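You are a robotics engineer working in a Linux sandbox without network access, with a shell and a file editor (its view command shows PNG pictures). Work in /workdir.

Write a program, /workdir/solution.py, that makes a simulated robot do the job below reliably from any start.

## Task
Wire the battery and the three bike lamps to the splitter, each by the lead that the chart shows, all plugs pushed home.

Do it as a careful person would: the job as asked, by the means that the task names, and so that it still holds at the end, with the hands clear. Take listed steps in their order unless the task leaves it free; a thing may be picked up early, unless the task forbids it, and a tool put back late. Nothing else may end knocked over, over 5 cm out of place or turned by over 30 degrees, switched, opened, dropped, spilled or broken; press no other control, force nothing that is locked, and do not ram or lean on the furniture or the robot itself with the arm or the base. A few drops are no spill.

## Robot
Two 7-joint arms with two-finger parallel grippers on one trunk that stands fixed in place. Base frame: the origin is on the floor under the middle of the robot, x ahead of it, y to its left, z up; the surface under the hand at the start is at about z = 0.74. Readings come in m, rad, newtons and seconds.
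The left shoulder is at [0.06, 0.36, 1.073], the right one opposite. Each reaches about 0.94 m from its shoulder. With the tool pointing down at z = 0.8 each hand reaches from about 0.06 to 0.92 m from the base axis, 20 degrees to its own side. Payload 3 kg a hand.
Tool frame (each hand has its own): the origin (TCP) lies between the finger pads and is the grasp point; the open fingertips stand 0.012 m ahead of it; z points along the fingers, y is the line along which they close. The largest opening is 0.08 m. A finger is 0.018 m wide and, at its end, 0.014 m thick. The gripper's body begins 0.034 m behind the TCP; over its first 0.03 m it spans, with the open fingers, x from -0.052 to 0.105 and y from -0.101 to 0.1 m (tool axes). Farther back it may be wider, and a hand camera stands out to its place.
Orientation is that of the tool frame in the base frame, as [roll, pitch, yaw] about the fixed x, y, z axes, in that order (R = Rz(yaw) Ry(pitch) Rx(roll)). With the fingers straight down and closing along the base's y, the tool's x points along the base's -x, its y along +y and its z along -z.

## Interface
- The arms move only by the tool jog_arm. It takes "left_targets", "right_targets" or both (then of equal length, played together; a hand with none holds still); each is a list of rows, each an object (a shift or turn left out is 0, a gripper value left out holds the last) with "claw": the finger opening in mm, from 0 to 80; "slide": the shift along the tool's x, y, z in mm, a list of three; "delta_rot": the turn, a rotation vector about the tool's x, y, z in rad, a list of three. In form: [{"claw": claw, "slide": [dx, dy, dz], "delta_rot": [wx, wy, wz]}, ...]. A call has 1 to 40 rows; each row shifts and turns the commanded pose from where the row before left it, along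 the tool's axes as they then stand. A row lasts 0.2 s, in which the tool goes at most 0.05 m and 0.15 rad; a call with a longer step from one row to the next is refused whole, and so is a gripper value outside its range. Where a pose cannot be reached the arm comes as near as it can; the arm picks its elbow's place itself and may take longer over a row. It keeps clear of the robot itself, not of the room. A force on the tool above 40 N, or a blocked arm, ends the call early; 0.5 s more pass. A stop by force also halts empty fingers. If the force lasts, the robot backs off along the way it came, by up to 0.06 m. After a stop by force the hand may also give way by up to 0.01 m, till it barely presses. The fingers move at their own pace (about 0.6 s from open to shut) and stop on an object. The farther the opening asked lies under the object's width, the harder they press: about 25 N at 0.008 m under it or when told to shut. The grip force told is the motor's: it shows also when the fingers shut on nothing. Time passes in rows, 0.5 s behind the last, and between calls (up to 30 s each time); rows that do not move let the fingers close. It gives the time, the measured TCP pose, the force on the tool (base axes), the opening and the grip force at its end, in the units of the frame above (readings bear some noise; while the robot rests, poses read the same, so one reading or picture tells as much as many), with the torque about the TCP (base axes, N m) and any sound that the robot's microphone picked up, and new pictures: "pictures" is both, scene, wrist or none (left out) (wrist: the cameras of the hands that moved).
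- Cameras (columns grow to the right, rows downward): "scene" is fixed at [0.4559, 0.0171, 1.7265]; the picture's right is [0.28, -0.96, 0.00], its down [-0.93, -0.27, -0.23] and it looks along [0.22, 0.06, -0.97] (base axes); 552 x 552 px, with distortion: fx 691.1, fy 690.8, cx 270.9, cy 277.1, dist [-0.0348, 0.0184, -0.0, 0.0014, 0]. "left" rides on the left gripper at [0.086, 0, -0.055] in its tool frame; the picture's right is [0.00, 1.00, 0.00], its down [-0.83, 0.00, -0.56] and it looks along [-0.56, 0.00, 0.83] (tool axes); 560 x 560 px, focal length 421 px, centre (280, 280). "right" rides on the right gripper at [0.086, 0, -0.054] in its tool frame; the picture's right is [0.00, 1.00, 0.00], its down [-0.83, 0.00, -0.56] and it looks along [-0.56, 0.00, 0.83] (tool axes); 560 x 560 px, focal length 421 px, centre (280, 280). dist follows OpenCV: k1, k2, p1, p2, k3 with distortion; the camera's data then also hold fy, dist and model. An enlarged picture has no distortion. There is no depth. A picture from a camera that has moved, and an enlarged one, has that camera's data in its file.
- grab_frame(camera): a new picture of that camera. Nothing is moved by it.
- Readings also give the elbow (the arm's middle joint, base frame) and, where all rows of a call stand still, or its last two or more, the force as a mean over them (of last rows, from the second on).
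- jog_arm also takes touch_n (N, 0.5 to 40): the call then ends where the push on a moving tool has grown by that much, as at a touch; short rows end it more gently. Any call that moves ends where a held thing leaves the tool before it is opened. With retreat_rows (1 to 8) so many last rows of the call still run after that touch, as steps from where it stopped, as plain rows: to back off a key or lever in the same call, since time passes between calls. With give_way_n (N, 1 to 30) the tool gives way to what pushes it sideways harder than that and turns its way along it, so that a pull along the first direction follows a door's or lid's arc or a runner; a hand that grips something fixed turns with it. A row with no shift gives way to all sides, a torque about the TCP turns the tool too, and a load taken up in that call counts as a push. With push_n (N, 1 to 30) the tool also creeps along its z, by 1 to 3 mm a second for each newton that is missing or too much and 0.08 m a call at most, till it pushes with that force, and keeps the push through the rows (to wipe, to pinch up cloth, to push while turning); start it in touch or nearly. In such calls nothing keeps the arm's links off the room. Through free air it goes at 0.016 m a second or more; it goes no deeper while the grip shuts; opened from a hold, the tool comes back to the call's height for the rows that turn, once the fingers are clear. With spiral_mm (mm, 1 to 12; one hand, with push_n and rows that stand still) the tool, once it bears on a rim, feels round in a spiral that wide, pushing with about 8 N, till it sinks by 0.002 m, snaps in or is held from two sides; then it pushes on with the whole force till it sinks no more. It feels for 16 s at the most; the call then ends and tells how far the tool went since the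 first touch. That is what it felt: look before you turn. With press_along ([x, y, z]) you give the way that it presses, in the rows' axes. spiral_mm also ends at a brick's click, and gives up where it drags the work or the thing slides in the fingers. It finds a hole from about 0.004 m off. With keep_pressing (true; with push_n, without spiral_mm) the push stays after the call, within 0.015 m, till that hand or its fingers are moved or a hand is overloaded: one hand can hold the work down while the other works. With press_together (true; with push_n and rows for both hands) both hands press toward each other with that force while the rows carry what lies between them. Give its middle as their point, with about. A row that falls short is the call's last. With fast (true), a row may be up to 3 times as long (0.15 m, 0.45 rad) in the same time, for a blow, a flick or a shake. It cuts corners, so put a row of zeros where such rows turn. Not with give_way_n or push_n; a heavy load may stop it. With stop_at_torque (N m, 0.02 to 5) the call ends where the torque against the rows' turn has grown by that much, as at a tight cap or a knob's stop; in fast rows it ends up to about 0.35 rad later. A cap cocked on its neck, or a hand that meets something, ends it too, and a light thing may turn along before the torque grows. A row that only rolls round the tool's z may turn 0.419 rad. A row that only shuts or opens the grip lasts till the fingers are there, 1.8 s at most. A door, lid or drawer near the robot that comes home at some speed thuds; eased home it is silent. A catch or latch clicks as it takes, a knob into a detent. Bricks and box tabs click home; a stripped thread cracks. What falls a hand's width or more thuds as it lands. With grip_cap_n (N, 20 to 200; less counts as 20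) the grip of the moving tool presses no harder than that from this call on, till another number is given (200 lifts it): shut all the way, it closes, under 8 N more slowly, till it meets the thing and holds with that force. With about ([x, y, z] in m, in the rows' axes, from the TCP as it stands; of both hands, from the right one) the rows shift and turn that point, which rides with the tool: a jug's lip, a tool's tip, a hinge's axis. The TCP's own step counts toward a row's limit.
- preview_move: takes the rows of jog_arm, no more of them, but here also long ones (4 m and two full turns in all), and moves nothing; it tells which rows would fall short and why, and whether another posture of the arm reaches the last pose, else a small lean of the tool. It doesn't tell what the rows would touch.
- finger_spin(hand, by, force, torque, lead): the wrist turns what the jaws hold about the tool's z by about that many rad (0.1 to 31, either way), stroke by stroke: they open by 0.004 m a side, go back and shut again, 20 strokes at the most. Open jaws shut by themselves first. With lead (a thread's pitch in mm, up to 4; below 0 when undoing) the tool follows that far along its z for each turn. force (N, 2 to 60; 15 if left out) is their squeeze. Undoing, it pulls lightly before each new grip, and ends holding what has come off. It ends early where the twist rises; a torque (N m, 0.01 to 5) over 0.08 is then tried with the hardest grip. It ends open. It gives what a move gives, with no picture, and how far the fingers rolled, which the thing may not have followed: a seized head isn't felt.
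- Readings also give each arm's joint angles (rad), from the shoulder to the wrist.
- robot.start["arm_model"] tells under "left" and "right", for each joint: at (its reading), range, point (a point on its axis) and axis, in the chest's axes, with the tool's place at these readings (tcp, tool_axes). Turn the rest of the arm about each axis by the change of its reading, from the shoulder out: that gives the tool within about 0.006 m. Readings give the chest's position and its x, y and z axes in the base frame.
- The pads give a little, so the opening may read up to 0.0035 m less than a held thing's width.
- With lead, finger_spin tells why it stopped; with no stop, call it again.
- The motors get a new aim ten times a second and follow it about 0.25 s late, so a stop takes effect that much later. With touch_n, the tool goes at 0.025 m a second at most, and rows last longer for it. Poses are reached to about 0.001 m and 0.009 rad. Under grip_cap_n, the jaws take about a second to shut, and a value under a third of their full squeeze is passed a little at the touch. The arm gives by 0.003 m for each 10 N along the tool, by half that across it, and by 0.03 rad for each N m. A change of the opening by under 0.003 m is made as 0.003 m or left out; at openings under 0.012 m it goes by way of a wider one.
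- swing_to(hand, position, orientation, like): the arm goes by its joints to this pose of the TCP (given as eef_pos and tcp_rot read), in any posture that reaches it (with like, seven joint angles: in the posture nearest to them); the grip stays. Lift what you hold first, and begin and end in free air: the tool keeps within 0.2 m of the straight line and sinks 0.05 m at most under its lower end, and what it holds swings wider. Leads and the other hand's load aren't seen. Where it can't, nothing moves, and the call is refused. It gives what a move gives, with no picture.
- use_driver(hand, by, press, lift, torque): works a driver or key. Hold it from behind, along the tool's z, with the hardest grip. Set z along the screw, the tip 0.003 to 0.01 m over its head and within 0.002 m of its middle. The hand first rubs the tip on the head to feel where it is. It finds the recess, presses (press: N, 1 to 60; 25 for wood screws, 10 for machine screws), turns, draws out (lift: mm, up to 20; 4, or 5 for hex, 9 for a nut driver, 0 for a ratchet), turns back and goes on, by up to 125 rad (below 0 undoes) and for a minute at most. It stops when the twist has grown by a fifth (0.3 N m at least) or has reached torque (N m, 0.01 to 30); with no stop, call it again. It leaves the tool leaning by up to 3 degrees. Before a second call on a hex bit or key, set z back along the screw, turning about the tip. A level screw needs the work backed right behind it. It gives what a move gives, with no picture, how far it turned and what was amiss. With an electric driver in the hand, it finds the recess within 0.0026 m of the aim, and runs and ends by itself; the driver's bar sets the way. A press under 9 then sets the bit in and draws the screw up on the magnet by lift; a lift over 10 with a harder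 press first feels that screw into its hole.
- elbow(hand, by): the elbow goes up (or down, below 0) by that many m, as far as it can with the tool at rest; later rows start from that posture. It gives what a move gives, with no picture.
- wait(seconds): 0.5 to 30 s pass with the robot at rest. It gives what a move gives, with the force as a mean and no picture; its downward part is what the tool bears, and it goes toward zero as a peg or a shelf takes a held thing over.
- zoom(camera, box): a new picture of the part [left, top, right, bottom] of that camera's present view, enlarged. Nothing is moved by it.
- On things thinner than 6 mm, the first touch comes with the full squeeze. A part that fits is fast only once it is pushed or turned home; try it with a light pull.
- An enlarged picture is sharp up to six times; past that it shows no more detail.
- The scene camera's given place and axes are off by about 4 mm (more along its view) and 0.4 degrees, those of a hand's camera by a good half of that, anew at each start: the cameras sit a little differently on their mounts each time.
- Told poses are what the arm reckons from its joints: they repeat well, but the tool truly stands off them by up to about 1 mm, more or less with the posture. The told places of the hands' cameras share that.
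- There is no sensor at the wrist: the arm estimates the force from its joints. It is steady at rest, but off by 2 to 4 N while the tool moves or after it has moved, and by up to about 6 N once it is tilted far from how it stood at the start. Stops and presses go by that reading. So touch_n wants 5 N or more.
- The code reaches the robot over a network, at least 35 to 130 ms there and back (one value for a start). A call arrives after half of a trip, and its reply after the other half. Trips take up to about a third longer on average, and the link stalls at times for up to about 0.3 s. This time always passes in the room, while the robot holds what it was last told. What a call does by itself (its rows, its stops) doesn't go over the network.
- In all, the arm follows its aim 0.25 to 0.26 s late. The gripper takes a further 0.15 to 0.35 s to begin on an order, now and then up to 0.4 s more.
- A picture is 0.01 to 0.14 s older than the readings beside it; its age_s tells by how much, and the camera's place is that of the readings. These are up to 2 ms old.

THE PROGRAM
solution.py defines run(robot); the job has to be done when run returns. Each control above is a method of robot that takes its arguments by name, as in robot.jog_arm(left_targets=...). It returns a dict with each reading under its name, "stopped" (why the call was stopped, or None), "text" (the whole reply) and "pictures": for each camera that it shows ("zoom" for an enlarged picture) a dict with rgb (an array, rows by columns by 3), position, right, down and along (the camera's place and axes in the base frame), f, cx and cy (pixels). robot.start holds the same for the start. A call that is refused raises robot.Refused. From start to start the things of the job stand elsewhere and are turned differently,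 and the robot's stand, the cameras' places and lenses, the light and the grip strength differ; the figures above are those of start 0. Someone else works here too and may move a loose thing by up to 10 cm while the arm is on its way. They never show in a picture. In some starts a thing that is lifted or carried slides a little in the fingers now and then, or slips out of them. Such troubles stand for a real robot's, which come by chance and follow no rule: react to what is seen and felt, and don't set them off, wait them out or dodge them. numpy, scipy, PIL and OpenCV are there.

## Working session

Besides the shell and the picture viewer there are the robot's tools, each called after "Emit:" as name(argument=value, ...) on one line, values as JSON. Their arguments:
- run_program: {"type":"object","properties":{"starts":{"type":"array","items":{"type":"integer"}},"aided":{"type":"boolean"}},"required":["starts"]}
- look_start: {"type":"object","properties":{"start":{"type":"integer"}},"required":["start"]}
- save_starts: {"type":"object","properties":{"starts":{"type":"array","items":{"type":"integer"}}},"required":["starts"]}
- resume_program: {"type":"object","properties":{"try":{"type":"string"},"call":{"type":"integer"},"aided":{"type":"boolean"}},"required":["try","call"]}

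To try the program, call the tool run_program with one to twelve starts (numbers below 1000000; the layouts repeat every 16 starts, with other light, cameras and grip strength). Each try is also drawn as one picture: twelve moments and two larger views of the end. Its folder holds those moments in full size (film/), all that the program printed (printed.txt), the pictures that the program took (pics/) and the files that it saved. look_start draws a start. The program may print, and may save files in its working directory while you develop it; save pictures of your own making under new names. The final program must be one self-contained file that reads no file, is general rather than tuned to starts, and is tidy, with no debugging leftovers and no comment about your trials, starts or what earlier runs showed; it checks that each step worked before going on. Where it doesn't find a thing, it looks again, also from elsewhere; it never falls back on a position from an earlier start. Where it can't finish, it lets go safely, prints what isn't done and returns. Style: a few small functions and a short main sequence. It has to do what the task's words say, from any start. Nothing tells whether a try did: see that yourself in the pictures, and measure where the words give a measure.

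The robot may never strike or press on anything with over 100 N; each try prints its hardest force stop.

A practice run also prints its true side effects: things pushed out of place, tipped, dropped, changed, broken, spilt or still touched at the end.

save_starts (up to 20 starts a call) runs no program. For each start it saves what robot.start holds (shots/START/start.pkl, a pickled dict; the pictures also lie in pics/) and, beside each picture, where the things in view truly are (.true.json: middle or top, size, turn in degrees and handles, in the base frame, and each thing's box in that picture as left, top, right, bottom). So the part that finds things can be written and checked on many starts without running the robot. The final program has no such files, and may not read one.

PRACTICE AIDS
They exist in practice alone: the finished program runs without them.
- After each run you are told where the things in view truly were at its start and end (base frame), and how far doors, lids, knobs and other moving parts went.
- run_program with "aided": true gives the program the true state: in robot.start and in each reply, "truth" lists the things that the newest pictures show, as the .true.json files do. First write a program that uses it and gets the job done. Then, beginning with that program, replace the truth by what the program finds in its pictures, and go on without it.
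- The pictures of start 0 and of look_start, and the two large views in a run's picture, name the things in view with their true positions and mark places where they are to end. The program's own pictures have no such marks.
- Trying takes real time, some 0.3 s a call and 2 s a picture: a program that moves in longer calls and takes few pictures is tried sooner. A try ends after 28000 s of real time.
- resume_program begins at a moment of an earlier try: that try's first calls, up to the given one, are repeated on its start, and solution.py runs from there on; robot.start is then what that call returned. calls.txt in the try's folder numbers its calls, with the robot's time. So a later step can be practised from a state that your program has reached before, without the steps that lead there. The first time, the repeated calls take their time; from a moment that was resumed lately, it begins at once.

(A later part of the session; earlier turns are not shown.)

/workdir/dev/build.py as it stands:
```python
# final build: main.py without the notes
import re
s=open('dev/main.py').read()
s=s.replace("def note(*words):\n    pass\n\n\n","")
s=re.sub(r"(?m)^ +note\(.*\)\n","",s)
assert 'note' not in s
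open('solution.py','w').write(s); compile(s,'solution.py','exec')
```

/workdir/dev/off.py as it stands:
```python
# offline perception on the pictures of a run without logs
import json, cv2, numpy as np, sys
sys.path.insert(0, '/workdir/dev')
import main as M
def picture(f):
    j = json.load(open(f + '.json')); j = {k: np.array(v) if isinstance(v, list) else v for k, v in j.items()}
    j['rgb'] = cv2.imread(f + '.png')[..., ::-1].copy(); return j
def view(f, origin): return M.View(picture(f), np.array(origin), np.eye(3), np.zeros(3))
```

```bash
cd /workdir && sed -n 420,935p dev/main.py
```

```text
    return pieces(sleeves | upper) < pieces(sleeves)


def look_down(arms, nudge):
    """Looks down with both hands: the loose and the seated plugs, and maps of the leads and of all on the table."""
    arms.move({hand: [(-0.125 - nudge, (0.18 + nudge) * side, 0.285 + nudge, 0, -0.26)]
               for hand, side in SIDE.items()}, look=True)
    views = {hand: arms.view(hand) for hand in SIDE}
    arms.table_colour = {hand: view.table_colour() for hand, view in views.items()}
    masks = {hand: view.masks(arms.table_colour[hand]) for hand, view in views.items()}
    flat = {hand: {name: views[hand].sample(mask, GRID) for name, mask in masks[hand].items()} for hand in SIDE}
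    by_left = np.isnan(flat['right']['table']) | (GRID[..., 1] > 0) & ~np.isnan(flat['left']['table'])
    joined = {name: np.where(by_left, flat['left'][name], flat['right'][name]) > 0.5 for name in flat['left']}
    top = table_top(joined['table'])
    inner = ndimage.binary_erosion(top, iterations=4, border_value=1)
    plugs = {colour: distinct(fit for hand in SIDE for fit in loose_plugs(views[hand], masks[hand], colour, top))
             for colour in CHART}
    seated = {name for colour, names in CHART.items() for name in names
              if any(sits_in(views[hand], masks[hand][colour], name) for hand in SIDE)}
    paint = {colour: without_specks(joined[colour] & inner) for colour in CHART}
    clutter = ~joined['table'] & inner
    cables = [flat & ~ndimage.binary_dilation(thick_parts(flat, 7), iterations=2) for flat in paint.values()]
    bulky = thick_parts(clutter & ~np.any(cables, axis=0), 11)
    stacked = {(one, two) for one, two in permutations(CHART, 2) if lies_on(paint[one], paint[two], joined['black'])}
    return Table(plugs, seated, paint, clutter, bulky, GRID[top & (abs(GRID[..., 1]) < 0.01), 0].min(), stacked)


def survey(arms):
    """What lies where now. Looks again where a plug is missing; the cable's end stands in for one that stays hidden."""
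    for nudge in (0, 0.03):
        table = look_down(arms, nudge)
        if arms.plugged <= table.seated and all(
                len(table.plugs[colour]) >= len(set(CHART[colour]) - arms.plugged) for colour in CHART):
            break
        note('look again')
    arms.plugged &= table.seated
    for colour, plugs in table.plugs.items():
        cells, loose = GRID[table.paint[colour]], len(set(CHART[colour]) - arms.plugged)
        while len(plugs) < loose and len(cells):
            ends = [plug.at for plug in plugs] + [socket(name) for name in arms.plugged & set(CHART[colour])]
            apart = np.min([np.linalg.norm(cells - end, axis=1) for end in ends or [cells.mean(axis=0)]], axis=0)
            plugs.append(Plug(colour, cells[apart.argmax()], None))
        plugs[:] = sorted(plugs[:loose], key=lambda plug: plug.at[1])
    note('table', table)
    return table


# ---------------------------------------------------------------- choosing moves

def socket(name):
    return np.array([0, SOCKETS[name], SOCKET_Z])


def patch(at, heading, along, across, step=0.001):
    """Points, so far apart, of a rectangle that lies at this place and heading."""
    local = lattice(*(np.linspace(low, high, 1 + round((high - low) / step)) for low, high in (along, across)))
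    return at[:2] + local @ np.array([direction(heading)[:2], direction(heading + np.pi / 2)[:2]])


def covered(flat, points):
    """How many of the points fall on set cells of a map."""
    return int(ndimage.map_coordinates(flat.view(np.uint8), (points - GRID[0, 0, :2]).T * 1000, order=0).sum())


def hand_fits(arms, pose):
    """Whether the upright hand's body and camera, down at the table, miss the units and the plugs in them."""
    body = np.vstack([patch(pose, pose[3], (-0.032, 0.032), (-0.104, 0.104), 0.01),
                      patch(pose, pose[3], (-0.106, 0.053), (-0.03, 0.03), 0.01)])
    return body[:, 0].max() < -0.003 and not any(
        np.any((body[:, 0] > -0.036) & (abs(body[:, 1] - SOCKETS[name]) < 0.012)) for name in arms.plugged)


def clear_of_board(arms, pose):
    """The pose, drawn back as far as the hand needs to fit there."""
    while not hand_fits(arms, pose):
        pose = pose - (0.005, 0, 0, 0, 0)
    return pose


def crowding(table, at, heading, radius):
    """How many square millimetres of cables, and of bulkier things, lie under the open fingers."""
    near, far = radius + 0.0035, radius + FINGER_ROOM + 0.0145
    beside = np.vstack([patch(at, heading, (-0.01, 0.01), across) for across in ((near, far), (-far, -near))])
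    return covered(table.clutter, beside), covered(table.bulky, beside)


def in_line(table, colour, at, heading, radius):
    """How many square millimetres of other leads show in line with this spot, and so may run on unseen beneath it."""
    strip = patch(at, heading, (-0.028, 0.028), (-radius - 0.003, radius + 0.003))
    return sum(covered(flat, strip) for other, flat in table.paint.items() if other != colour)


def grips(arms, table, skill, plug, goal, at, heading, radius, cost):
    """The ways to grip across the lead at this spot and take it to the goal."""
    beneath, weight = in_line(table, plug.colour, at, heading, radius), 0.004 if skill is carry_cable else 0.0006
    for skew in np.radians([0, 10, -10, 20, -20]):
        if hand_fits(arms, np.r_[at, heading + skew]):
            cables, bulk = crowding(table, at, heading + skew, radius)
            hindrance = weight * max(cables + beneath - 8, 0) + 0.005 * max(bulk - 4, 0) + 0.08 * abs(skew)
            z = FINGERTIP + 0.003 * (skill is carry_plug and cables + beneath > 8)  # shuts above the other cable
            for hand, side in SIDE.items():
                yaw, stretch = wrist_yaw(hand, heading + skew), arms.stretch(hand, at, goal)
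                if stretch < REACH and -3.75 < side * yaw < 1.85:
                    turn = (0 if skill is plug_in else wrist_yaw(hand, np.sign(goal[1]) * np.pi / 2)) - yaw
                    looping = 0.4 * (abs(turn) > 3.5)  # the long way round twists a loop into the lead
                    pose = np.r_[at[:2], z, yaw, 0]
                    yield Move(cost + hindrance + looping + 0.01 * stretch, skill, hand, pose, plug, goal)


def plug_grips(arms, table, skill, plug, goal):
    if plug.heading is not None:
        at = plug.at - 0.002 * direction(plug.heading)
        yield from grips(arms, table, skill, plug, goal, at, plug.heading, PLUG_RADIUS, 0)


def cable_spots(arms, table, plug):
    """Places where the plug's cable lies on the table, each with the heading toward the plug."""
    cells = GRID[table.paint[plug.colour]]
    ends = [(other.at, 0.035) for other in table.plugs[plug.colour] if other.heading is not None]
    ends += [(socket(name), 0.13) for name in arms.plugged & set(CHART[plug.colour])]
    for cell in cells[np.unique(np.round(cells / 0.008), axis=0, return_index=True)[1]]:
        near = cells[np.linalg.norm(cells - cell, axis=1) < 0.011]
        if len(near) > 50 and all(np.linalg.norm(cell - end) > distance for end, distance in ends):
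            at = near.mean(axis=0)
            axis = np.linalg.svd(near - at, full_matrices=False)[2][0]
            axis *= np.sign(axis @ (plug.at - at))
            yield at, np.arctan2(axis[1], axis[0])


def rakes(arms, table, plug, at, radius, cost):
    """The ways to set shut fingers down between the board and this spot of the lead, and draw it forward."""
    goal = np.array([-0.135 if arms.plugged else -0.11, 0.93 * at[1], 0])
    wired = [flat for colour, flat in table.paint.items() if arms.plugged & set(CHART[colour])]
    for behind in (0.022, 0.016, 0.012, 0.009, 0.006):
        start = np.array([min(at[0] + radius + behind, -0.0205), at[1], 0])
        if goal[0] < at[0] - 0.005 and start[0] - at[0] > 0.003 and at[1] < 0.28 and (
                start[0] < -0.075 or all(abs(SOCKETS[name] - at[1]) > 0.12 for name in arms.plugged)):
            under = covered(table.clutter, patch(start, 0, (-0.005, 0.009), (-0.015, 0.015)))
            depth = 0.005 if start[0] > -0.045 else 0.011
            under += covered(table.bulky, patch(start, 0, (-depth, 0.01), (-0.018, 0.018)))
            track = patch(start, 0, (goal[0] - start[0] - 0.01, 0), (-0.016, 0.016))
            snagged = sum(covered(flat, track) for flat in wired)
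            hand = min(SIDE, key=lambda hand: arms.stretch(hand, start))
            yield Move(cost + 0.003 * max(under - 8, 0) + 0.001 * snagged + 0.5 * abs(0.016 - behind), rake, hand,
                       np.r_[start, 0, 0], plug, goal)


def moves(arms, table, plug, place):
    """All moves that get a plug to, or nearer to, this place."""
    yield from plug_grips(arms, table, carry_plug, plug, place)
    if plug.heading is not None:
        yield from rakes(arms, table, plug, plug.at - 0.008 * direction(plug.heading), PLUG_RADIUS, 0.08)
    for at, heading in cable_spots(arms, table, plug):
        distance = np.linalg.norm(at - plug.at)
        bend = max(0.85 - direction(heading) @ (plug.at - at) / max(distance, 0.001), 0)
        yield from grips(arms, table, carry_cable, plug, place, at, heading, CABLE_RADIUS, 0.03 + distance + 0.4 * bend)
        yield from rakes(arms, table, plug, at, CABLE_RADIUS, 0.08 + distance)


def draw_outs(arms, table, plug):
    """The ways to lift a whole lead out by this plug, which is tried twice at the most."""
    place = np.array([-0.135 if arms.plugged else -0.115, np.sign(plug.at[1]) * 0.23, PLUG_RADIUS])
    if sum(old.skill is draw_out and old.plug.colour == plug.colour for old in arms.tried) < 2:
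        for move in plug_grips(arms, table, draw_out, plug, place):
            if arms.stretch(move.hand, *hanging_path(move)[:2, :3]) < HIGH_REACH:
                yield move._replace(cost=move.cost + 0.28)


def cheapest(arms, options):
    """The best move or None, where each earlier move of its kind at the same spot counts against it."""
    def repeats(move):
        return sum(old.skill is move.skill and np.linalg.norm((old.pose - move.pose)[:2]) < 0.015 for old in arms.tried)

    return min(options, key=lambda move: move.cost + 0.06 * repeats(move), default=None)


# ---------------------------------------------------------------- handling the leads

def rake(arms, move):
    """Draws what lies in front of the move's spot away from the board with shut fingers.

    Near the board the hand leans back to miss the units; it stands up as it goes, so that nothing wedges under it.
    """
    def on_table(x, y, lift):
        tilt = np.interp(x, (-0.062, -0.042, -0.024), (0, 0.24, 0.43))
        return np.array([x, y, FINGERTIP * np.cos(tilt) + 0.009 * np.sin(tilt) + lift, 0, tilt])

    hand, start = move.hand, move.pose[:2]
    arms.move({hand: [on_table(*start, 0.1), on_table(*start, 0.016)], **aside(hand)}, opening=0)
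    above = arms.lower(hand, on_table(*start, 0), 0.004)
    note('above', above)
    if above > 0.007:
        raise Trouble('the fingers came down on something')
    way = np.linspace(start, move.goal[:2], 12)
    lifts = np.interp(range(len(way)), (0, 2), (above, min(above, 0.0007))) + 0.0012
    arms.move({hand: [on_table(*spot, lift) for spot, lift in zip(way, lifts)]
               + [on_table(*way[-1] + (0.006, 0), lift) for lift in (0.004, 0.025, 0.05)]}, step=0.03)


def hover(arms, move, radius, look=False):
    arms.move({move.hand: [raised(move.pose, 0.108), raised(move.pose, 0.053)], **aside(move.hand)},
              opening=2 * (radius + FINGER_ROOM), look=look)


def holds(arms, hand, radius):
    return -0.0036 < arms.gap(hand) - 2 * radius < 0.001


def pinch(arms, hand, pose, radius, beyond=0.0):
    """Comes down to the pose, or feels for the table beyond it, and shuts on something of that radius."""
    arms.move({hand: [raised(pose, 0.013)]}, step=0.02)
    above = arms.lower(hand, pose, beyond)
    note('above', above)
    if above > max(radius - 0.002, 0.002):
        raise Trouble('the fingers came down on something')
    arms.grip(hand, 0)
    note('gap', arms.gap(hand))
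    if not holds(arms, hand, radius):
        raise Trouble('the grip missed')


def pick_plug(arms, move):
    """Looks at the plug from close by and grips it; gives where its middle should then sit, in the tool's axes."""
    hand, plug = move.hand, move.plug
    hover(arms, move, PLUG_RADIUS, look=True)
    view = arms.view(hand)
    seen, score = fit_plug(view, view.masks(arms.table_colour[hand]), plug.colour, plug.at, [plug.heading], (0, 0.25))
    shift, turn = (seen.at - plug.at)[:2], seen.heading - plug.heading
    note('hover', (seen.at - plug.at) * 1000, np.degrees(turn), score)
    if score < 0.5 or np.linalg.norm(shift) > 0.006 or abs(turn) > 0.2:
        raise Trouble('the plug is no longer there')
    pinch(arms, hand, move.pose + np.r_[shift, 0.002, turn, 0], PLUG_RADIUS)
    pose = arms.pose(hand)
    return (seen.at - pose[:3]) @ tool_axes(pose[3], 0) * (1, 0, 1)


def within_reach(arms, path, colour, length):
    """The path, drawn in where a lead of this length that is plugged in at its other end would go taut."""
    path = np.array(path, float)
    for name in arms.plugged & set(CHART[colour]):
        mouth = socket(name) - (0.04, 0, 0)
        away = path[:, :3] - mouth
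        path[:, :3] = mouth + away * np.minimum(1, max(length - 0.07, 0.1) / np.linalg.norm(away, axis=1))[:, None]
    return path


def let_go(arms, hand):
    arms.grip(hand, max(arms.gap(hand) + 0.008, 0.014))
    pose = arms.pose(hand)
    arms.move({hand: [at_height(pose, max(pose[2], 0.11))]})


def lay_down(arms, move, overhang):
    """Lays the held lead down so that its plug, overhang beyond the fingers, points outward at the goal."""
    hand, (x, y, _) = move.hand, move.goal
    side, height = np.sign(y), 0.055 + min(overhang, 0.1)
    above = np.array([x, y - side * min(overhang, 0.025), height, wrist_yaw(hand, side * np.pi / 2), 0])
    down = np.array([x, y - side * overhang, FINGERTIP + 0.003, above[3], 0])
    lifted = at_height(arms.pose(hand), height)
    path = within_reach(arms, [lifted, above, down], move.plug.colour, LEAD_LENGTH - overhang)
    path[1:, 0] += clear_of_board(arms, path[-1])[0] - path[-1, 0]
    arms.move({hand: [*path[:-1], at_height(path[-1], 0.028)]}, step=0.025)
    arms.lower(hand, path[-1])
    let_go(arms, hand)


def carry_plug(arms, move):
    pick_plug(arms, move)
    lay_down(arms, move, 0)


def hanging_path(move):
    """The poses in which a lead hangs free, is borne to the far end of its lane, and is paid out nearly taut."""
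    x, y, _ = move.goal
    side = np.sign(y)
    return np.array([(x, y - side * back, z, wrist_yaw(move.hand, side * np.pi / 2), 0)
                     for back, z in ((0.15, 0.42), (0.35, 0.41), (0.24, 0.31), (0.11, 0.2), (0.03, 0.1))])


def draw_out(arms, move):
    """Lifts a lead by one plug until it hangs free of the others, and lays it down on top of them, far end first."""
    pick_plug(arms, move)
    arms.move({move.hand: [at_height(arms.pose(move.hand), 0.15), *hanging_path(move)]}, step=0.02)
    lay_down(arms, move, 0)


def carry_cable(arms, move):
    hover(arms, move, CABLE_RADIUS)
    pinch(arms, move.hand, move.pose, CABLE_RADIUS, 0.004)
    lay_down(arms, move, np.linalg.norm((move.pose[:3] - move.plug.at)[:2]))


def on_seated_plug(y):
    return np.array([-PLUG_HALF - 0.003, y, SOCKET_Z + 0.007, 0, 0])


def press_tight(arms, hand):
    """Presses a plug that has snapped in from fresh, level grips, which free it of any cant, until it gives no more."""
    for _ in range(3):
        arms.grip(hand, 0.018)
        arms.move({hand: [on_seated_plug(arms.pose(hand)[1])]})
        arms.grip(hand, 0)
        start = arms.pose(hand)
        if not holds(arms, hand, PLUG_RADIUS):
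            raise Trouble('the plug did not stay in its socket')
        arms.jog({hand: arms.rows(hand, [start + (0.012, 0, 0, 0, 0)], 0.0007)}, touch_n=16)
        note('tight', (arms.pose(hand) - start) * 1000, str(arms.reply['stopped'])[28:70])
        if arms.pose(hand)[0] < start[0] + 0.0008:
            break


def press_again(arms, name):
    """Makes sure of a seated plug, which the work on later leads may have tugged at; leaves one that lies covered."""
    hand, y = arms.seats[name]
    pose = on_seated_plug(y)
    note('again', name)
    with suppress(Trouble):
        arms.move({hand: [raised(pose, 0.06), raised(pose, 0.03)], **aside(hand)}, opening=0.02)
        if arms.lower(hand, pose) < 0.002:
            press_tight(arms, hand)
    let_go(arms, hand)


def aim(arms, hand, name, grasp):
    """The pose that holds the plug level with its pin just before the socket, by the hand's picture of both."""
    if not holds(arms, hand, PLUG_RADIUS):
        raise Trouble('the plug slid out of the grip')
    note('expected', grasp * 1000)
    grasp, tilt = held_plug(arms, hand, grasp)
    offset, score = fit_rings(arms.view(hand), np.zeros(4), [SOCKETS[name]], (0, 0.3, 0.3, 0))
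    note('ring', name, offset[1:3] * 1000, score, 'held', grasp * 1000, np.degrees(tilt))
    middle = socket(name) + (-PLUG_HALF - PIN - 0.003, offset[1] if score > 0.2 else 0, 0.0007)
    return np.r_[middle - tool_axes(0, tilt) @ grasp, 0, tilt]


def push_home(arms, hand, name, grasp, before):
    """Pushes the held plug in until it snaps. One that sticks is drawn back to the pose before and aimed anew."""
    for force in (24, 26, 28):
        ready = aim(arms, hand, name, grasp)
        arms.move({hand: [ready]}, step=0.01)
        arms.jog({hand: [{}] * 3}, push_n=force, spiral_mm=6, press_along=tool_axes(*ready[3:])[0].tolist())
        note('pushed', force, (arms.pose(hand) - ready) * 1000, 'snap' in arms.reply['text'], str(arms.reply['stopped'])[30:70])
        if 'snap' in arms.reply['text']:
            return
        arms.move({hand: [ready - (0.005, 0, 0, 0, 0), before]}, step=0.004, look=True)
    raise Trouble(f'the plug did not go into {name}')


def plug_in(arms, move):
    """Brings a plug before the socket at the goal and pushes it home."""
    hand, name = move.hand, min(SOCKETS, key=lambda name: abs(SOCKETS[name] - move.goal[1]))
    grasp, before = pick_plug(arms, move), np.r_[move.goal + (-0.045, 0, 0.008), 0, 0]
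    start = arms.pose(hand)
    turned = np.array([max(start[0] - 0.01, -0.14), 0.75 * start[1] + 0.25 * before[1], 0.12, 0.3 * start[3], 0])
    way = [at_height(start, 0.055), turned, before + (-0.012, 0, 0.05, 0, 0)] if move.plug.at[2] < SOCKET_Z else []
    arms.move({hand: within_reach(arms, [*way, before], move.plug.colour, LEAD_LENGTH)}, step=0.025, look=True)
    push_home(arms, hand, name, grasp, before)
    arms.seats[name] = hand, arms.pose(hand)[1]
    press_tight(arms, hand)
    arms.plugged.add(name)
    let_go(arms, hand)


def shed(arms, hand):
    """Sweeps the open fingers to and fro just above the leads, which strips off a cable that hangs over a pad."""
    y = np.clip(arms.pose(hand)[1], -0.1, 0.1)
    sweep = ((0, 0.11), (0, 0.03), (0.08, 0.03), (-0.08, 0.03), (-0.04, 0.03), (-0.04, 0.11))
    arms.move({hand: [(-0.17, y + by, z, 0, 0) for by, z in sweep]}, step=0.03, opening=0.06)


def recover(arms):
    """Sets down what a hand still holds, away from the board, opens the hands and lifts them."""
    for hand in SIDE:
        pose, shut, empty = arms.pose(hand), arms.reply[hand + '_grasp_force'] > 5, arms.gap(hand) < 0.001
        with suppress(Trouble):
            if shut and not empty and pose[2] > 0.022:
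                pose = clear_of_board(arms, np.r_[min(pose[0], -0.115), pose[1:]])
                arms.move({hand: [at_height(pose, max(pose[2], 0.06)), at_height(pose, 0.028)]}, step=0.02)
                arms.lower(hand, at_height(pose, FINGERTIP + 0.003))
        with suppress(Trouble):
            if pose[2] < 0.2:
                let_go(arms, hand)
                if shut and empty:
                    shed(arms, hand)


def attempt(arms, move):
    """Makes the move, and looks at what came of it."""
    note('move', move)
    arms.tried.append(move)
    arms.unwind(move.hand)
    try:
        move.skill(arms, move)
    except Trouble as trouble:
        note('trouble', trouble)
        print('Trying again:', trouble)
        recover(arms)
    return survey(arms)


# ---------------------------------------------------------------- the job

def lane_moves(arms, table, colour, lane, rank):
    """Moves for those plugs of a lead that are not yet in its lane.

    The lead of rank 0, or one that will not lie straight, need only be within grasp.
    """
    plugs, stubborn = table.plugs[colour], sum(old.plug.colour == colour for old in arms.tried) > 5
    for plug, other, side in zip(plugs, plugs[::-1], (-1, 1)):
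        end = LEAD_LENGTH / 2 + side * lane[1]
        straight = side * other.at[1] + np.sqrt(max(LEAD_LENGTH ** 2 - (other.at[0] - lane[0]) ** 2, 0)) - 0.005
        place = np.array([lane[0], side * np.clip(straight, end, 0.245), PLUG_RADIUS])
        ready = abs(plug.at[0] - lane[0]) < 0.016 and end - 0.018 < side * plug.at[1] < abs(place[1]) + 0.018
        if (rank == 0 or stubborn) and plug.at[0] > lane[0] - 0.016:
            ready = any(ready or move.cost < EASY for move in plug_grips(arms, table, plug_in, plug, place))
        if not ready:
            for move in [*moves(arms, table, plug, place), *(draw_outs(arms, table, other) if rank == 0 else [])]:
                yield move._replace(cost=move.cost - 0.07 * rank + 0.1 * plug.at[0])


def lane_order(table):
    """The colours, the one nearest to the board first, but each after those that it lies on."""
    depth = {colour: GRID[table.paint[colour]][:, 0].mean() for colour in CHART}
    return min(permutations(CHART), key=lambda order: len(table.stacked & set(combinations(order, 2)))
               + sum(rank * depth[colour] for rank, colour in enumerate(order)))


def lay_out(arms):
    """Spreads the leads in lanes clear of the board; gives the colours, the nearest lane first, and the table.

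    The lanes are staggered, so that no two plugs lie side by side and the front lead sticks out toward its unit.
    """
    table = survey(arms)
    order = lane_order(table)
    stagger = 0.024 * np.sign(SOCKETS[CHART[order[-1]][1]]) * np.array([-1, 1, -1, 1])
    lanes = np.c_[np.linspace(-0.121, max(table.front + 0.034, -0.26), len(order)), stagger]
    for _ in range(26):
        move = cheapest(arms, (move for rank, (colour, lane) in enumerate(zip(order, lanes))
                               for move in lane_moves(arms, table, colour, lane, rank)))
        if move is None:
            break
        table = attempt(arms, move)
    return order, table


def open_place(arms, table, colour, side, target):
    """A place on this side that is clear of the other leads, and from where one hand reaches the target."""
    others = np.any([flat for other, flat in table.paint.items() if other != colour], axis=0)
    room = np.minimum(ndimage.distance_transform_edt(~others) / 1000, 0.04)
    x, y = GRID[..., 0], side * GRID[..., 1]
    too_far = np.min([arms.stretch(hand, GRID, target) for hand in SIDE], axis=0) > REACH - 0.015
    allowed = (x < -0.145) & (x > table.front + 0.034) & (y > 0.1) & (y < 0.245)
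    return GRID[allowed][(room - 0.1 * np.hypot(x + 0.15, y - 0.2) - too_far)[allowed].argmax()]


def rescues(arms, table):
    """Moves, given priority, that fetch plugs back from the table's front edge."""
    for colour, plugs in table.plugs.items():
        for plug in plugs:
            if plug.at[0] < table.front + 0.016:
                place = open_place(arms, table, colour, np.sign(plug.at[1]), plug.at)
                yield from (move._replace(cost=move.cost - 0.15) for move in moves(arms, table, plug, place))


def wiring_move(arms, table, colour):
    """The next move for a lead: its far end goes into the splitter, then its near end into the battery or lamp."""
    free = [name for name in CHART[colour] if name not in arms.plugged]
    if not free or not table.plugs[colour]:
        return None
    if free[0] in table.seated:  # in its socket, but it has not snapped home
        plug = Plug(colour, socket(free[0]) - (PLUG_HALF + 0.004, 0, 0), 0.0)
        pose = np.r_[plug.at + (-0.002, 0, FINGERTIP - PLUG_RADIUS), 0, 0]
        return Move(0, plug_in, min(SIDE, key=lambda hand: arms.stretch(hand, plug.at)), pose, plug, socket(free[0]))
    side = np.sign(SOCKETS[CHART[colour][1]]) * (-1 if len(free) == 2 else 1)
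    plug, *second = sorted(table.plugs[colour], key=lambda plug: -side * plug.at[1])
    place = open_place(arms, table, colour, side, socket(free[0]))
    options = [move._replace(cost=move.cost - EASY) for move in plug_grips(arms, table, plug_in, plug, socket(free[0]))]
    options += moves(arms, table, plug, place)
    if second and not any(plug_grips(arms, table, plug_in, second[0], socket(free[1]))):  # best fetched beforehand
        fetches = [*moves(arms, table, second[0], open_place(arms, table, colour, -side, socket(free[1]))),
                   *draw_outs(arms, table, plug)]
        options += [move._replace(cost=move.cost - 0.4) for move in fetches]
    return cheapest(arms, [*options, *rescues(arms, table)])


def wire_lead(arms, table, colour):
    for _ in range(14):
        move = wiring_move(arms, table, colour)
        if move is None:
            break
        table = attempt(arms, move)
    return table


def wire(arms, order, table):
    """Plugs the leads in, in this order, and makes sure of all plugs; what is then not home is taken up again."""
    for _ in range(3):
        for colour in order:
            table = wire_lead(arms, table, colour)
        for name in sorted(arms.plugged, key=arms.seats.get):
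            press_again(arms, name)
        table = survey(arms)
        if not any(table.plugs.values()):
            break


def run(robot):
    arms = Arms(robot)
    try:
        find_board(arms)
        wire(arms, *lay_out(arms))
    except Trouble as trouble:
        print('Stopped:', trouble)
        recover(arms)
    missing = [name for name in SOCKETS if name not in arms.plugged]
    print('Not plugged in: ' + ', '.join(missing) if missing else 'All eight plugs are home.')
```

```bash
cd /workdir && cat dev/dbg.py; cat dev/replay.py; cat dev/wireonly.py; diff dev/main_v6.py dev/main_v7.py | head -50; ls -la dev/main*.py
```

```text
# ---- development wrapper
import pickle as _pickle, traceback as _tb
np.set_printoptions(precision=4, suppress=True, linewidth=200)
_S = {'t': 0, 'n': 0, 'k': 0}
_LOG = []
def _p(p): return f"{p.colour[0]}({p.at[0]*1000:.0f},{p.at[1]*1000:.0f}," + ('?)' if p.heading is None else f"{(np.degrees(p.heading)+180)%360-180:.0f})")
def note(*words):
    if words[0] == 'cover' and (words[3] > 0.85 if words[2] else words[3] < 0.3): return
    if words[0] == 'move':
        m = words[1]
        words = ('move', m.skill.__name__, m.hand[0].upper(), f"c={m.cost:.2f}", _p(m.plug), f"at({m.pose[0]*1000:.0f},{m.pose[1]*1000:.0f},{np.degrees(m.pose[3]):.0f}) to({m.goal[0]*1000:.0f},{m.goal[1]*1000:.0f})")
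    words = [f"{w:.4f}" if isinstance(w, (float, np.floating)) else np.round(w, 1) if isinstance(w, np.ndarray) and words[0] != 'board' else w for w in words]
    if words[0] == 'table':
        t = words[1]
        im = np.full(t.clutter.shape + (3,), (60, 100, 60), np.uint8); im[t.clutter] = (20, 20, 20)
        for c, v in (('red', (0, 0, 255)), ('yellow', (0, 230, 255)), ('blue', (255, 120, 0)), ('white', (255, 255, 255))): im[t.paint[c]] = v
        for ps in t.plugs.values():
            for p in ps:
                a = ((p.at - GRID[0, 0])[:2] * 1000)[::-1]; b = a + (30 * direction(p.heading)[1::-1] if p.heading is not None else 9)
                cv2.line(im, tuple(map(int, a)), tuple(map(int, b)), (255, 0, 255), 1)
        im = im[::-1, ::-1].copy()[:300, 100:840]
        cv2.imwrite(f"map{_S['k']:02d}.png", im)
        words = ('map', _S['k'], ' '.join(_p(p) for ps in t.plugs.values() for p in ps), ' '.join(a[0] + '>' + b[0] for a, b in sorted(t.stacked)))
        _S['k'] += 1
    with open('notes.txt', 'a') as f: print(f"[{_S['t']:.0f}s #{_S['n']}]", *words, file=f)
class _Spy:
    def __init__(self, robot): self._r = robot; self.start = robot.start; self.Refused = robot.Refused
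    def __getattr__(self, name):
        def call(**kw):
            r = getattr(self._r, name)(**kw)
            _S['n'] += 1; _S['t'] = r.get('t', _S['t'])
            _LOG.append((name, kw, {k: (v if k != 'pictures' else {c: {a: b for a, b in p.items() if a != 'rgb'} for c, p in (v or {}).items()}) for k, v in r.items()}))
            return r
        return call
_run, _init = run, Arms.__init__
def _keep(self, robot): _init(self, robot); _S['arms'] = self
Arms.__init__ = _keep
def run(robot):
    try: _run(_Spy(robot))
    except Exception: note(_tb.format_exc()); print('CRASH', _tb.format_exc()[-300:])
    a = _S['arms']
    _pickle.dump({'log': _LOG, 'origin': a.origin, 'axes': a.axes, 'shift': a.shift, 'table_colour': a.table_colour}, open('log.pkl', 'wb'))
# the planner's view of a logged survey
import sys, pickle, glob; sys.path.insert(0, '/workdir/dev')
from off import *
import os
def surveys(d):
    out = []
    for f in sorted(glob.glob(d + '/pics/*_left.json'), key=lambda f: int(os.path.basename(f).split('_')[0])):
        r = f.replace('_left', '_right')
        if not os.path.exists(r) or int(os.path.basename(f).split('_')[0]) < 3: continue
        a, b = json.load(open(f)), json.load(open(r))
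        if min(a['position'][2], b['position'][2]) > 1.0 and abs(a['position'][0] - b['position'][0]) < 0.01 and a['position'][1] - b['position'][1] < 0.39: out.append(f[:-5])
    return out
class R: start = {}
def state(d, k, plugged=()):
    D = pickle.load(open(d + '/log.pkl', 'rb')); f = surveys(d)[k]
    a = M.Arms(R); a.origin, a.axes, a.shift = D['origin'], D['axes'], D['shift']; a.plugged = set(plugged)
    a.reply = {'pictures': {h: picture(f.replace('_left', '_' + h)) for h in M.SIDE}}; a.move = lambda *x, **k: None
    return a, M.survey(a)
def show(ms, n=6):
    for m in sorted(ms, key=lambda m: m.cost)[:n]: print(f"{m.cost:.3f} {m.skill.__name__} {m.hand} {m.plug.colour} at({m.pose[0]*1000:.0f},{m.pose[1]*1000:.0f},{np.degrees(m.pose[3]):.0f})")
def picture_of(t):
    im = np.full(t.clutter.shape + (3,), (60, 100, 60), np.uint8); im[t.clutter] = (20, 20, 20)
    for c, v in (('red', (0, 0, 255)), ('yellow', (0, 230, 255)), ('blue', (255, 120, 0)), ('white', (255, 255, 255))): im[t.paint[c]] = v
    return im

def _run(robot):
    arms = Arms(robot)
    arms.jog({h: [{'claw': 80}, {}, {}] for h in SIDE}, pictures='wrist')
    find_board(arms)
    arms.plugged = set(look_down(arms, 0).seated)
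    arms.seats = {n: ('left' if SOCKETS[n] > 0 else 'right', SOCKETS[n]) for n in arms.plugged}
    table = survey(arms)
    if not arms.plugged:
        lay_out(arms)
        return
    for colour in ('blue', 'red'):
        table = wire_lead(arms, table, colour)
10d9
< from itertools import combinations, permutations
25c24
< FINGERTIP, FINGER_ROOM, REACH, HIGH_REACH = 0.012, 0.004, 0.79, 0.72
---
> FINGERTIP, FINGER_ROOM, REACH = 0.012, 0.004, 0.79
39c38
< Table = namedtuple('Table', 'plugs seated paint clutter bulky front stacked')  # stacked: (upper, lower) colours
---
> Table = namedtuple('Table', 'plugs seated paint clutter bulky front')
324,328c323,324
< def fit_plug(view, masks, colour, at, headings, pitches=(0,)):
<     """The plug of this colour near that place, and how well it fits (0 to 1).
< 
<     Its cable may hold it nose down, and other leads may hide parts of it, which then count for half.
<     """
---
> def fit_plug(view, masks, colour, at, headings):
>     """The plug of this colour near that place, and how well it fits (0 to 1)."""
330,340c326,330
<     others = cv2.dilate(sum(masks[name] for name in CHART if name != colour), None) * (1 - masks[colour])
<     paint, filled, black = (cv2.GaussianBlur(mask, (0, 0), blur) for mask in
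<                             (masks[colour], masks[colour] + others / 2, np.maximum(masks['black'], others / 2)))
< 
<     def placed(guess, pitch):
<         return np.r_[guess[:2], at[2] + PLUG_HALF * np.sin(pitch)], -tool_axes(guess[2], -pitch)[:, 0]
< 
<     def score(guess, pitch, band):
<         middle, axis = placed(guess, pitch)
<         inside = view.sample(filled, outline(view.eye, middle, axis, -band))
<         outside = view.sample(paint, outline(view.eye, middle, axis, band))
---
>     paint, black = (cv2.GaussianBlur(masks[name], (0, 0), blur) for name in (colour, 'black'))
> 
>     def score(guess, band):
>         middle, axis = np.r_[guess[:2], at[2]], direction(guess[2])
>         inside, outside = (view.sample(paint, outline(view.eye, middle, axis, grow)) for grow in (-band, band))
345,352c335,339
<     def fit(pitch):
<         starts = sorted((np.r_[at[:2], heading] for heading in headings), key=lambda guess: -score(guess, pitch, 0.003))
<         rough = max((climb(lambda guess: score(guess, pitch, 0.003), start, [0.003, 0.003, 0.15], 0.1)
<                      for start in starts[:4]), key=lambda result: result[1])[0]
<         fine, sharpness = climb(lambda guess: score(guess, pitch, 0.001), rough, [0.0007, 0.0007, 0.04])
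<         return sharpness - 0.1 * pitch, Plug(colour, placed(fine, pitch)[0], fine[2]), score(fine, pitch, 0.002)
< 
<     return max(map(fit, pitches), key=lambda result: result[0])[1:]
---
>     guesses = sorted((np.r_[at[:2], heading] for heading in headings), key=lambda guess: -score(guess, 0.003))
>     rough = max((climb(lambda guess: score(guess, 0.003), start, [0.003, 0.003, 0.15], 0.1) for start in guesses[:4]),
>                 key=lambda result: result[1])[0]
-rw-r--r-- 1 agent agent 47765 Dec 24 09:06 dev/main.py
-rw-r--r-- 1 agent agent 45482 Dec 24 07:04 dev/main_drawout.py
-rw-r--r-- 1 agent agent 31089 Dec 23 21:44 dev/main_v1.py
-rw-r--r-- 1 agent agent 36768 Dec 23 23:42 dev/main_v2.py
-rw-r--r-- 1 agent agent 40407 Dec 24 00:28 dev/main_v3.py
-rw-r--r-- 1 agent agent 44205 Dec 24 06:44 dev/main_v4.py
-rw-r--r-- 1 agent agent 44589 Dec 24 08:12 dev/main_v5.py
-rw-r--r-- 1 agent agent 47765 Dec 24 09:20 dev/main_v6.py
-rw-r--r-- 1 agent agent 43195 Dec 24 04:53 dev/main_v7.py
```

```bash
cd /workdir && python dev/build.py && awk 'length>120' solution.py | wc -l && grep -n "move\|map" runs/066_start178/notes.txt | cut -c1-200; cat dev/strip.py
```

```text
0
2:[8s #3] map 0 r(-79,-136,-98) r(-17,264,84) y(-140,-147,-97) y(-106,254,86) b(-33,-205,-89) b(-42,199,91) w(-94,-255,-79) w(-170,139,98) b>r w>y
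3:[8s #3] move carry_plug L c=-0.22 w(-170,139,98) at(-169,137,98) to(-226,176)
7:[31s #12] map 1 r(-78,-135,-100) r(-17,263,84) y(-139,-147,-97) y(-105,253,86) b(-32,-205,-88) b(-42,198,91) w(-97,-202,-76) w(-223,176,94) b>r w>y
8:[31s #12] move rake R c=-0.14 w(-97,-202,-76) at(-70,-194,0) to(-110,-180)
10:[47s #17] map 2 r(-78,-135,-99) r(-16,265,84) y(-140,-146,-98) y(-104,255,86) b(-32,-204,-89) b(-41,200,90) w(-121,-206,-90) w(-222,179,100) b>r w>y
11:[47s #17] move carry_plug R c=-0.22 w(-121,-206,-90) at(-121,-204,-90) to(-226,-224)
15:[69s #26] map 3 r(-79,-135,-99) r(-16,264,82) y(-140,-147,-97) y(-105,255,86) b(-33,-205,-90) b(-41,200,91) w(-230,-225,-93) w(-223,177,97) b>r
16:[69s #26] move carry_plug R c=-0.15 y(-140,-147,-97) at(-140,-145,-97) to(-191,-176)
20:[91s #35] map 4 r(-78,-135,-99) r(-16,264,83) y(-192,-181,-91) y(-109,210,76) b(-32,-205,-88) b(-41,199,91) w(-230,-226,-95) w(-223,177,96) b>r
21:[91s #35] move carry_plug L c=-0.10 y(-109,210,76) at(-110,208,86) to(-191,224)
26:[117s #46] map 5 r(-78,-136,-98) r(-18,264,84) y(-191,-176,-97) y(-189,226,92) b(-32,-205,-88) b(-42,199,91) w(-230,-227,-92) w(-224,176,97) b>r
27:[117s #46] move rake L c=0.01 b(-42,199,91) at(-20,191,0) to(-110,178)
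29:[131s #51] map 6 r(-80,-140,-100) r(-105,255,87) y(-191,-175,-96) y(-188,226,92) b(-42,-204,-87) b(-130,182,116) w(-230,-226,-92) w(-223,177,97) b>r
30:[131s #51] move rake R c=0.01 b(-42,-204,-87) at(-20,-196,0) to(-110,-182)
32:[148s #56] map 7 r(-108,-136,-115) r(-105,255,88) y(-191,-175,-96) y(-189,226,92) b(-125,-196,-113) b(-124,184,118) w(-230,-226,-92) w(-223,176,97) b>r r>b
33:[148s #56] move carry_plug L c=-0.08 b(-125,-196,-113) at(-124,-194,-113) to(-156,-224)
37:[172s #65] map 8 r(-108,-147,-100) r(-105,254,91) y(-191,-176,-96) y(-189,225,92) b(-155,-226,-92) b(-117,175,92) w(-230,-227,-93) w(-224,176,97) b>r
38:[172s #65] move carry_cable L c=0.07 b(-117,175,92) at(-122,60,78) to(-156,176)
41:[197s #75] map 9 r(-108,-146,-101) r(-105,255,91) y(-191,-175,-96) y(-188,226,92) b(-143,-228,-88) b(-141,175,87) w(-230,-226,-91) w(-223,176,96) 
42:[197s #75] move rake L c=0.07 r(-105,255,91) at(-82,247,0) to(-110,230)
44:[212s #80] map 10 r(-108,-147,-100) r(-121,253,96) y(-191,-176,-97) y(-188,227,92) b(-143,-228,-87) b(-142,175,86) w(-229,-226,-91) w(-223,176,98) 
45:[212s #80] move plug_in R c=-0.03 r(-108,-147,-100) at(-107,-145,-90) to(0,19)
53:[244s #94] map 11 r(-118,247,84) y(-191,-175,-96) y(-189,227,93) b(-146,-228,-88) b(-150,176,86) w(-230,-226,-95) w(-223,177,98) r>b r>y
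54:[244s #94] move plug_in L c=-0.04 r(-118,247,84) at(-118,245,84) to(0,212)
62:[278s #108] map 12 y(-190,-175,-96) y(-189,226,93) b(-142,-227,-87) b(-145,175,90) w(-230,-226,-92) w(-223,176,97) b>r r>b
63:[278s #108] move plug_in R c=0.06 b(-145,175,90) at(-145,173,80) to(0,-57)
73:[311s #123] map 13 r(-49,-163,3) y(-193,-177,-95) y(-188,227,92) b(-148,-224,-59) w(-232,-227,-93) w(-223,177,96) b>y
74:[311s #123] move plug_in R c=-0.04 b(-148,-224,-59) at(-149,-222,-59) to(0,-133)
82:[340s #137] map 14 r(-47,-162,3) y(-192,-176,-94) y(-188,225,93) w(-231,-226,-92) w(-223,175,97) b>r b>y
83:[340s #137] move plug_in L c=-0.04 y(-192,-176,-94) at(-192,-174,-94) to(0,57)
94:[390s #154] map 15 r(-46,-162,4) y(-190,228,69) w(-229,-226,-93) w(-224,177,93) b>r
95:[390s #154] move plug_in L c=-0.04 y(-190,228,69) at(-191,226,69) to(0,128)
103:[422s #168] map 16 r(-47,-163,5) w(-230,-226,-91) w(-224,177,93) b>r
104:[422s #168] move plug_in R c=-0.04 w(-224,177,93) at(-224,175,93) to(0,-19)
112:[455s #182] map 17 r(-47,-162,3) w(-235,-229,-67) b>r w>r
113:[455s #182] move plug_in R c=-0.04 w(-235,-229,-67) at(-235,-227,-67) to(0,-212)
121:[484s #196] map 18 r(-47,-162,4) b>r w>b w>r
136:[588s #253] map 19 r(-47,-162,4) b>r w>b w>r
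137:[588s #253] move carry_cable R c=0.09 r(-47,-162,4) at(-84,-163,-19) to(-150,200)
140:[612s #263] map 20 r(-144,170,56) b>r b>w r>b r>w w>b w>r
141:[612s #263] move carry_plug L c=0.00 r(-144,170,56) at(-145,168,56) to(-150,200)
145:[632s #272] map 21 r(-151,172,59) b>r b>w r>b r>w w>b w>r
146:[632s #272] move plug_in L c=-0.04 r(-151,172,59) at(-152,170,59) to(0,212)
154:[662s #286] map 22  b>r r>b r>y
171:[782s #351] map 23  b>r r>y y>r
# the surveys of several logged runs, each labelled with the move that follows it: run[:from:to] ...
import sys, re; sys.path.insert(0, 'dev')
from replay import surveys
from prewire import tile
import cv2, numpy as np
T = []
for arg in sys.argv[1:]:
    d, *r = arg.split(':'); lines = open(d + '/notes.txt').read().splitlines(); lab = []
    for l in lines:
        w = l.split()
        if len(w) < 3: continue
        if w[2] == 'look': lab.append('again')
        elif w[2] == 'map': lab.append(f"{w[3]} " + ' '.join(x for x in w if '>' in x))
        elif w[2] == 'move': lab[-1] += f"|{w[3]} {w[4]} {w[6].split(',')[0][0]} {w[5][2:]} {w[7][2:]}"
        elif w[2] == 'trouble': lab[-1] += ' !'
    S = surveys(d)[-len(lab):] if lab else []
    sel = list(zip(S, lab))[slice(*map(int, r)) if r else slice(None)]
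    for f, l in sel:
        t = tile(f, '', 0.42); a, _, b = l.partition('|')
        cv2.putText(t, d.split('start')[1] + ': ' + a, (4, 30), 0, 0.42, (255, 255, 255), 1); cv2.putText(t, b, (4, 156), 0, 0.42, (255, 255, 255), 1); T.append(t)
while len(T) % 6: T.append(T[0] * 0)
cv2.imwrite('/tmp/m.png', np.vstack([np.hstack(T[i:i + 6]) for i in range(0, len(T), 6)]))
```

```bash
cd /workdir && for s in 130 146 162; do echo == $s; grep -n "move\|trouble" runs/066_start$s/notes.txt | cut -c1-130; done
```

```text
== 130
3:[7s #3] move carry_plug L c=-0.22 w(-171,140,98) at(-171,138,98) to(-226,176)
8:[30s #12] move rake R c=-0.14 w(-96,-201,-77) at(-76,-193,0) to(-110,-180)
11:[46s #17] move carry_plug R c=-0.22 w(-120,-205,-89) at(-120,-203,-89) to(-226,-224)
16:[68s #26] move carry_plug R c=-0.15 y(-139,-146,-97) at(-139,-144,-97) to(-191,-176)
21:[89s #35] move carry_plug L c=-0.12 y(-110,215,75) at(-111,213,85) to(-191,224)
27:[114s #45] move rake L c=0.03 b(-42,199,90) at(-20,191,0) to(-110,177)
30:[129s #50] move rake R c=0.01 b(-42,-204,-89) at(-20,-196,0) to(-110,-183)
33:[146s #55] move carry_plug L c=-0.08 b(-126,-197,-112) at(-125,-195,-112) to(-156,-224)
38:[169s #64] move carry_plug L c=0.06 b(-119,178,91) at(-119,176,101) to(-156,176)
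43:[191s #73] move carry_cable L c=0.09 r(-107,258,90) at(-107,203,91) to(-121,245)
47:[215s #83] move rake R c=0.11 r(-110,-147,-106) at(-80,-109,0) to(-110,-101)
50:[230s #88] move carry_plug R c=0.07 r(-121,-147,-97) at(-121,-145,-97) to(-121,-176)
55:[253s #98] move plug_in R c=0.00 r(-121,-177,-91) at(-121,-175,-91) to(0,19)
64:[286s #113] move plug_in L c=-0.04 r(-127,224,82) at(-128,222,82) to(0,212)
73:[316s #127] move plug_in R c=0.10 b(-155,176,87) at(-155,174,97) to(0,-57)
82:[355s #142] move plug_in R c=-0.04 b(-153,-230,-71) at(-154,-228,-71) to(0,-133)
91:[384s #156] move plug_in L c=-0.04 y(-193,-176,-94) at(-193,-174,-94) to(0,57)
100:[416s #170] move plug_in L c=-0.04 y(-193,228,69) at(-193,226,69) to(0,128)
112:[460s #187] move plug_in R c=-0.04 w(-227,178,92) at(-227,176,92) to(0,-19)
121:[492s #201] move plug_in R c=-0.04 w(-232,-225,-67) at(-233,-223,-67) to(0,-212)
== 146
3:[7s #3] move carry_plug L c=-0.22 w(-171,141,97) at(-170,139,97) to(-226,176)
8:[30s #12] move rake R c=-0.14 w(-97,-202,-77) at(-70,-194,0) to(-110,-180)
11:[46s #17] move carry_plug R c=-0.22 w(-121,-206,-91) at(-121,-204,-91) to(-226,-224)
16:[67s #26] move carry_plug R c=-0.15 y(-139,-146,-98) at(-139,-144,-98) to(-191,-176)
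21:[88s #35] move carry_plug L c=-0.13 y(-110,208,75) at(-111,206,65) to(-191,224)
27:[112s #45] move rake L c=0.04 b(-42,199,90) at(-20,191,0) to(-110,178)
30:[126s #50] move rake R c=0.01 b(-42,-205,-89) at(-20,-197,0) to(-110,-183)
33:[142s #55] move carry_plug L c=-0.08 b(-127,-195,-115) at(-126,-193,-115) to(-156,-224)
38:[165s #64] move carry_plug L c=0.03 b(-127,177,90) at(-127,175,90) to(-156,176)
43:[186s #74] move rake R c=0.07 r(-105,-142,-106) at(-81,-134,0) to(-110,-125)
46:[202s #79] move carry_plug R c=0.05 r(-125,-141,-102) at(-124,-139,-102) to(-121,-176)
51:[223s #89] move carry_cable L c=0.08 r(-107,225,87) at(-108,180,91) to(-121,224)
55:[245s #99] move plug_in R c=-0.04 r(-122,-175,-100) at(-122,-173,-100) to(0,19)
64:[277s #113] move plug_in L c=-0.04 r(-121,229,63) at(-122,227,63) to(0,212)
73:[306s #127] move plug_in R c=0.10 b(-181,178,97) at(-180,176,97) to(0,-57)
82:[337s #141] move plug_in R c=-0.04 b(-181,-232,-93) at(-181,-230,-93) to(0,-133)
91:[368s #155] move plug_in L c=-0.04 y(-189,-173,-93) at(-189,-171,-93) to(0,57)
100:[400s #169] move plug_in L c=-0.04 y(-194,231,73) at(-195,229,73) to(0,128)
109:[434s #183] move plug_in R c=-0.04 w(-226,176,93) at(-226,174,93) to(0,-19)
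118:[466s #197] move plug_in R c=-0.04 w(-230,-230,-67) at(-230,-228,-67) to(0,-212)
== 162
3:[7s #3] move carry_plug L c=-0.22 w(-171,142,97) at(-171,140,97) to(-226,176)
8:[31s #12] move rake R c=-0.14 w(-97,-202,-77) at(-70,-194,0) to(-110,-180)
11:[48s #17] move carry_plug R c=-0.22 w(-119,-206,-89) at(-119,-204,-89) to(-226,-224)
16:[71s #26] move carry_plug R c=-0.15 y(-139,-145,-98) at(-139,-143,-98) to(-191,-176)
21:[93s #35] move carry_plug L c=-0.11 y(-110,216,75) at(-111,214,85) to(-191,224)
27:[118s #46] move rake L c=0.01 b(-43,200,90) at(-21,192,0) to(-110,179)
30:[134s #51] move carry_plug R c=-0.01 b(-135,182,117) at(-134,180,127) to(-156,176)
35:[157s #60] move rake R c=0.01 b(-42,-207,-83) at(-21,-199,0) to(-110,-185)
38:[174s #65] move carry_plug L c=-0.08 b(-127,-204,-111) at(-126,-202,-111) to(-156,-224)
43:[197s #74] move rake R c=0.11 r(-109,-137,-111) at(-76,-102,0) to(-110,-94)
46:[213s #79] move carry_plug R c=0.07 r(-122,-137,-96) at(-121,-135,-96) to(-121,-176)
51:[235s #89] move plug_in R c=-0.03 r(-119,-177,-92) at(-119,-175,-92) to(0,19)
60:[265s #103] move plug_in L c=-0.04 r(-111,223,79) at(-111,222,79) to(0,212)
69:[294s #117] move plug_in R c=0.11 b(-142,179,92) at(-142,177,82) to(0,-57)
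72:[303s #121] trouble the fingers came down on something
74:[308s #124] move plug_in R c=0.12 b(-147,180,88) at(-147,178,88) to(0,-57)
83:[339s #139] move plug_in R c=-0.04 b(-149,-224,-69) at(-149,-223,-69) to(0,-133)
95:[386s #156] move plug_in L c=-0.04 y(-191,-179,-93) at(-191,-177,-93) to(0,57)
104:[416s #170] move plug_in L c=-0.04 y(-192,227,68) at(-193,225,68) to(0,128)
113:[445s #184] move plug_in R c=-0.04 w(-227,180,94) at(-227,178,94) to(0,-19)
122:[474s #198] move plug_in R c=-0.04 w(-233,-226,-66) at(-234,-224,-66) to(0,-212)
```

```bash
cd /workdir && python dev/strip.py runs/066_start178:10:16 runs/066_start130:13:19 runs/066_start146:12:18 runs/066_start162:11:17 && ls runs/066_start178/*.png | head -3
```

```text
runs/066_start178/film.png
runs/066_start178/map00.png
runs/066_start178/map01.png
```

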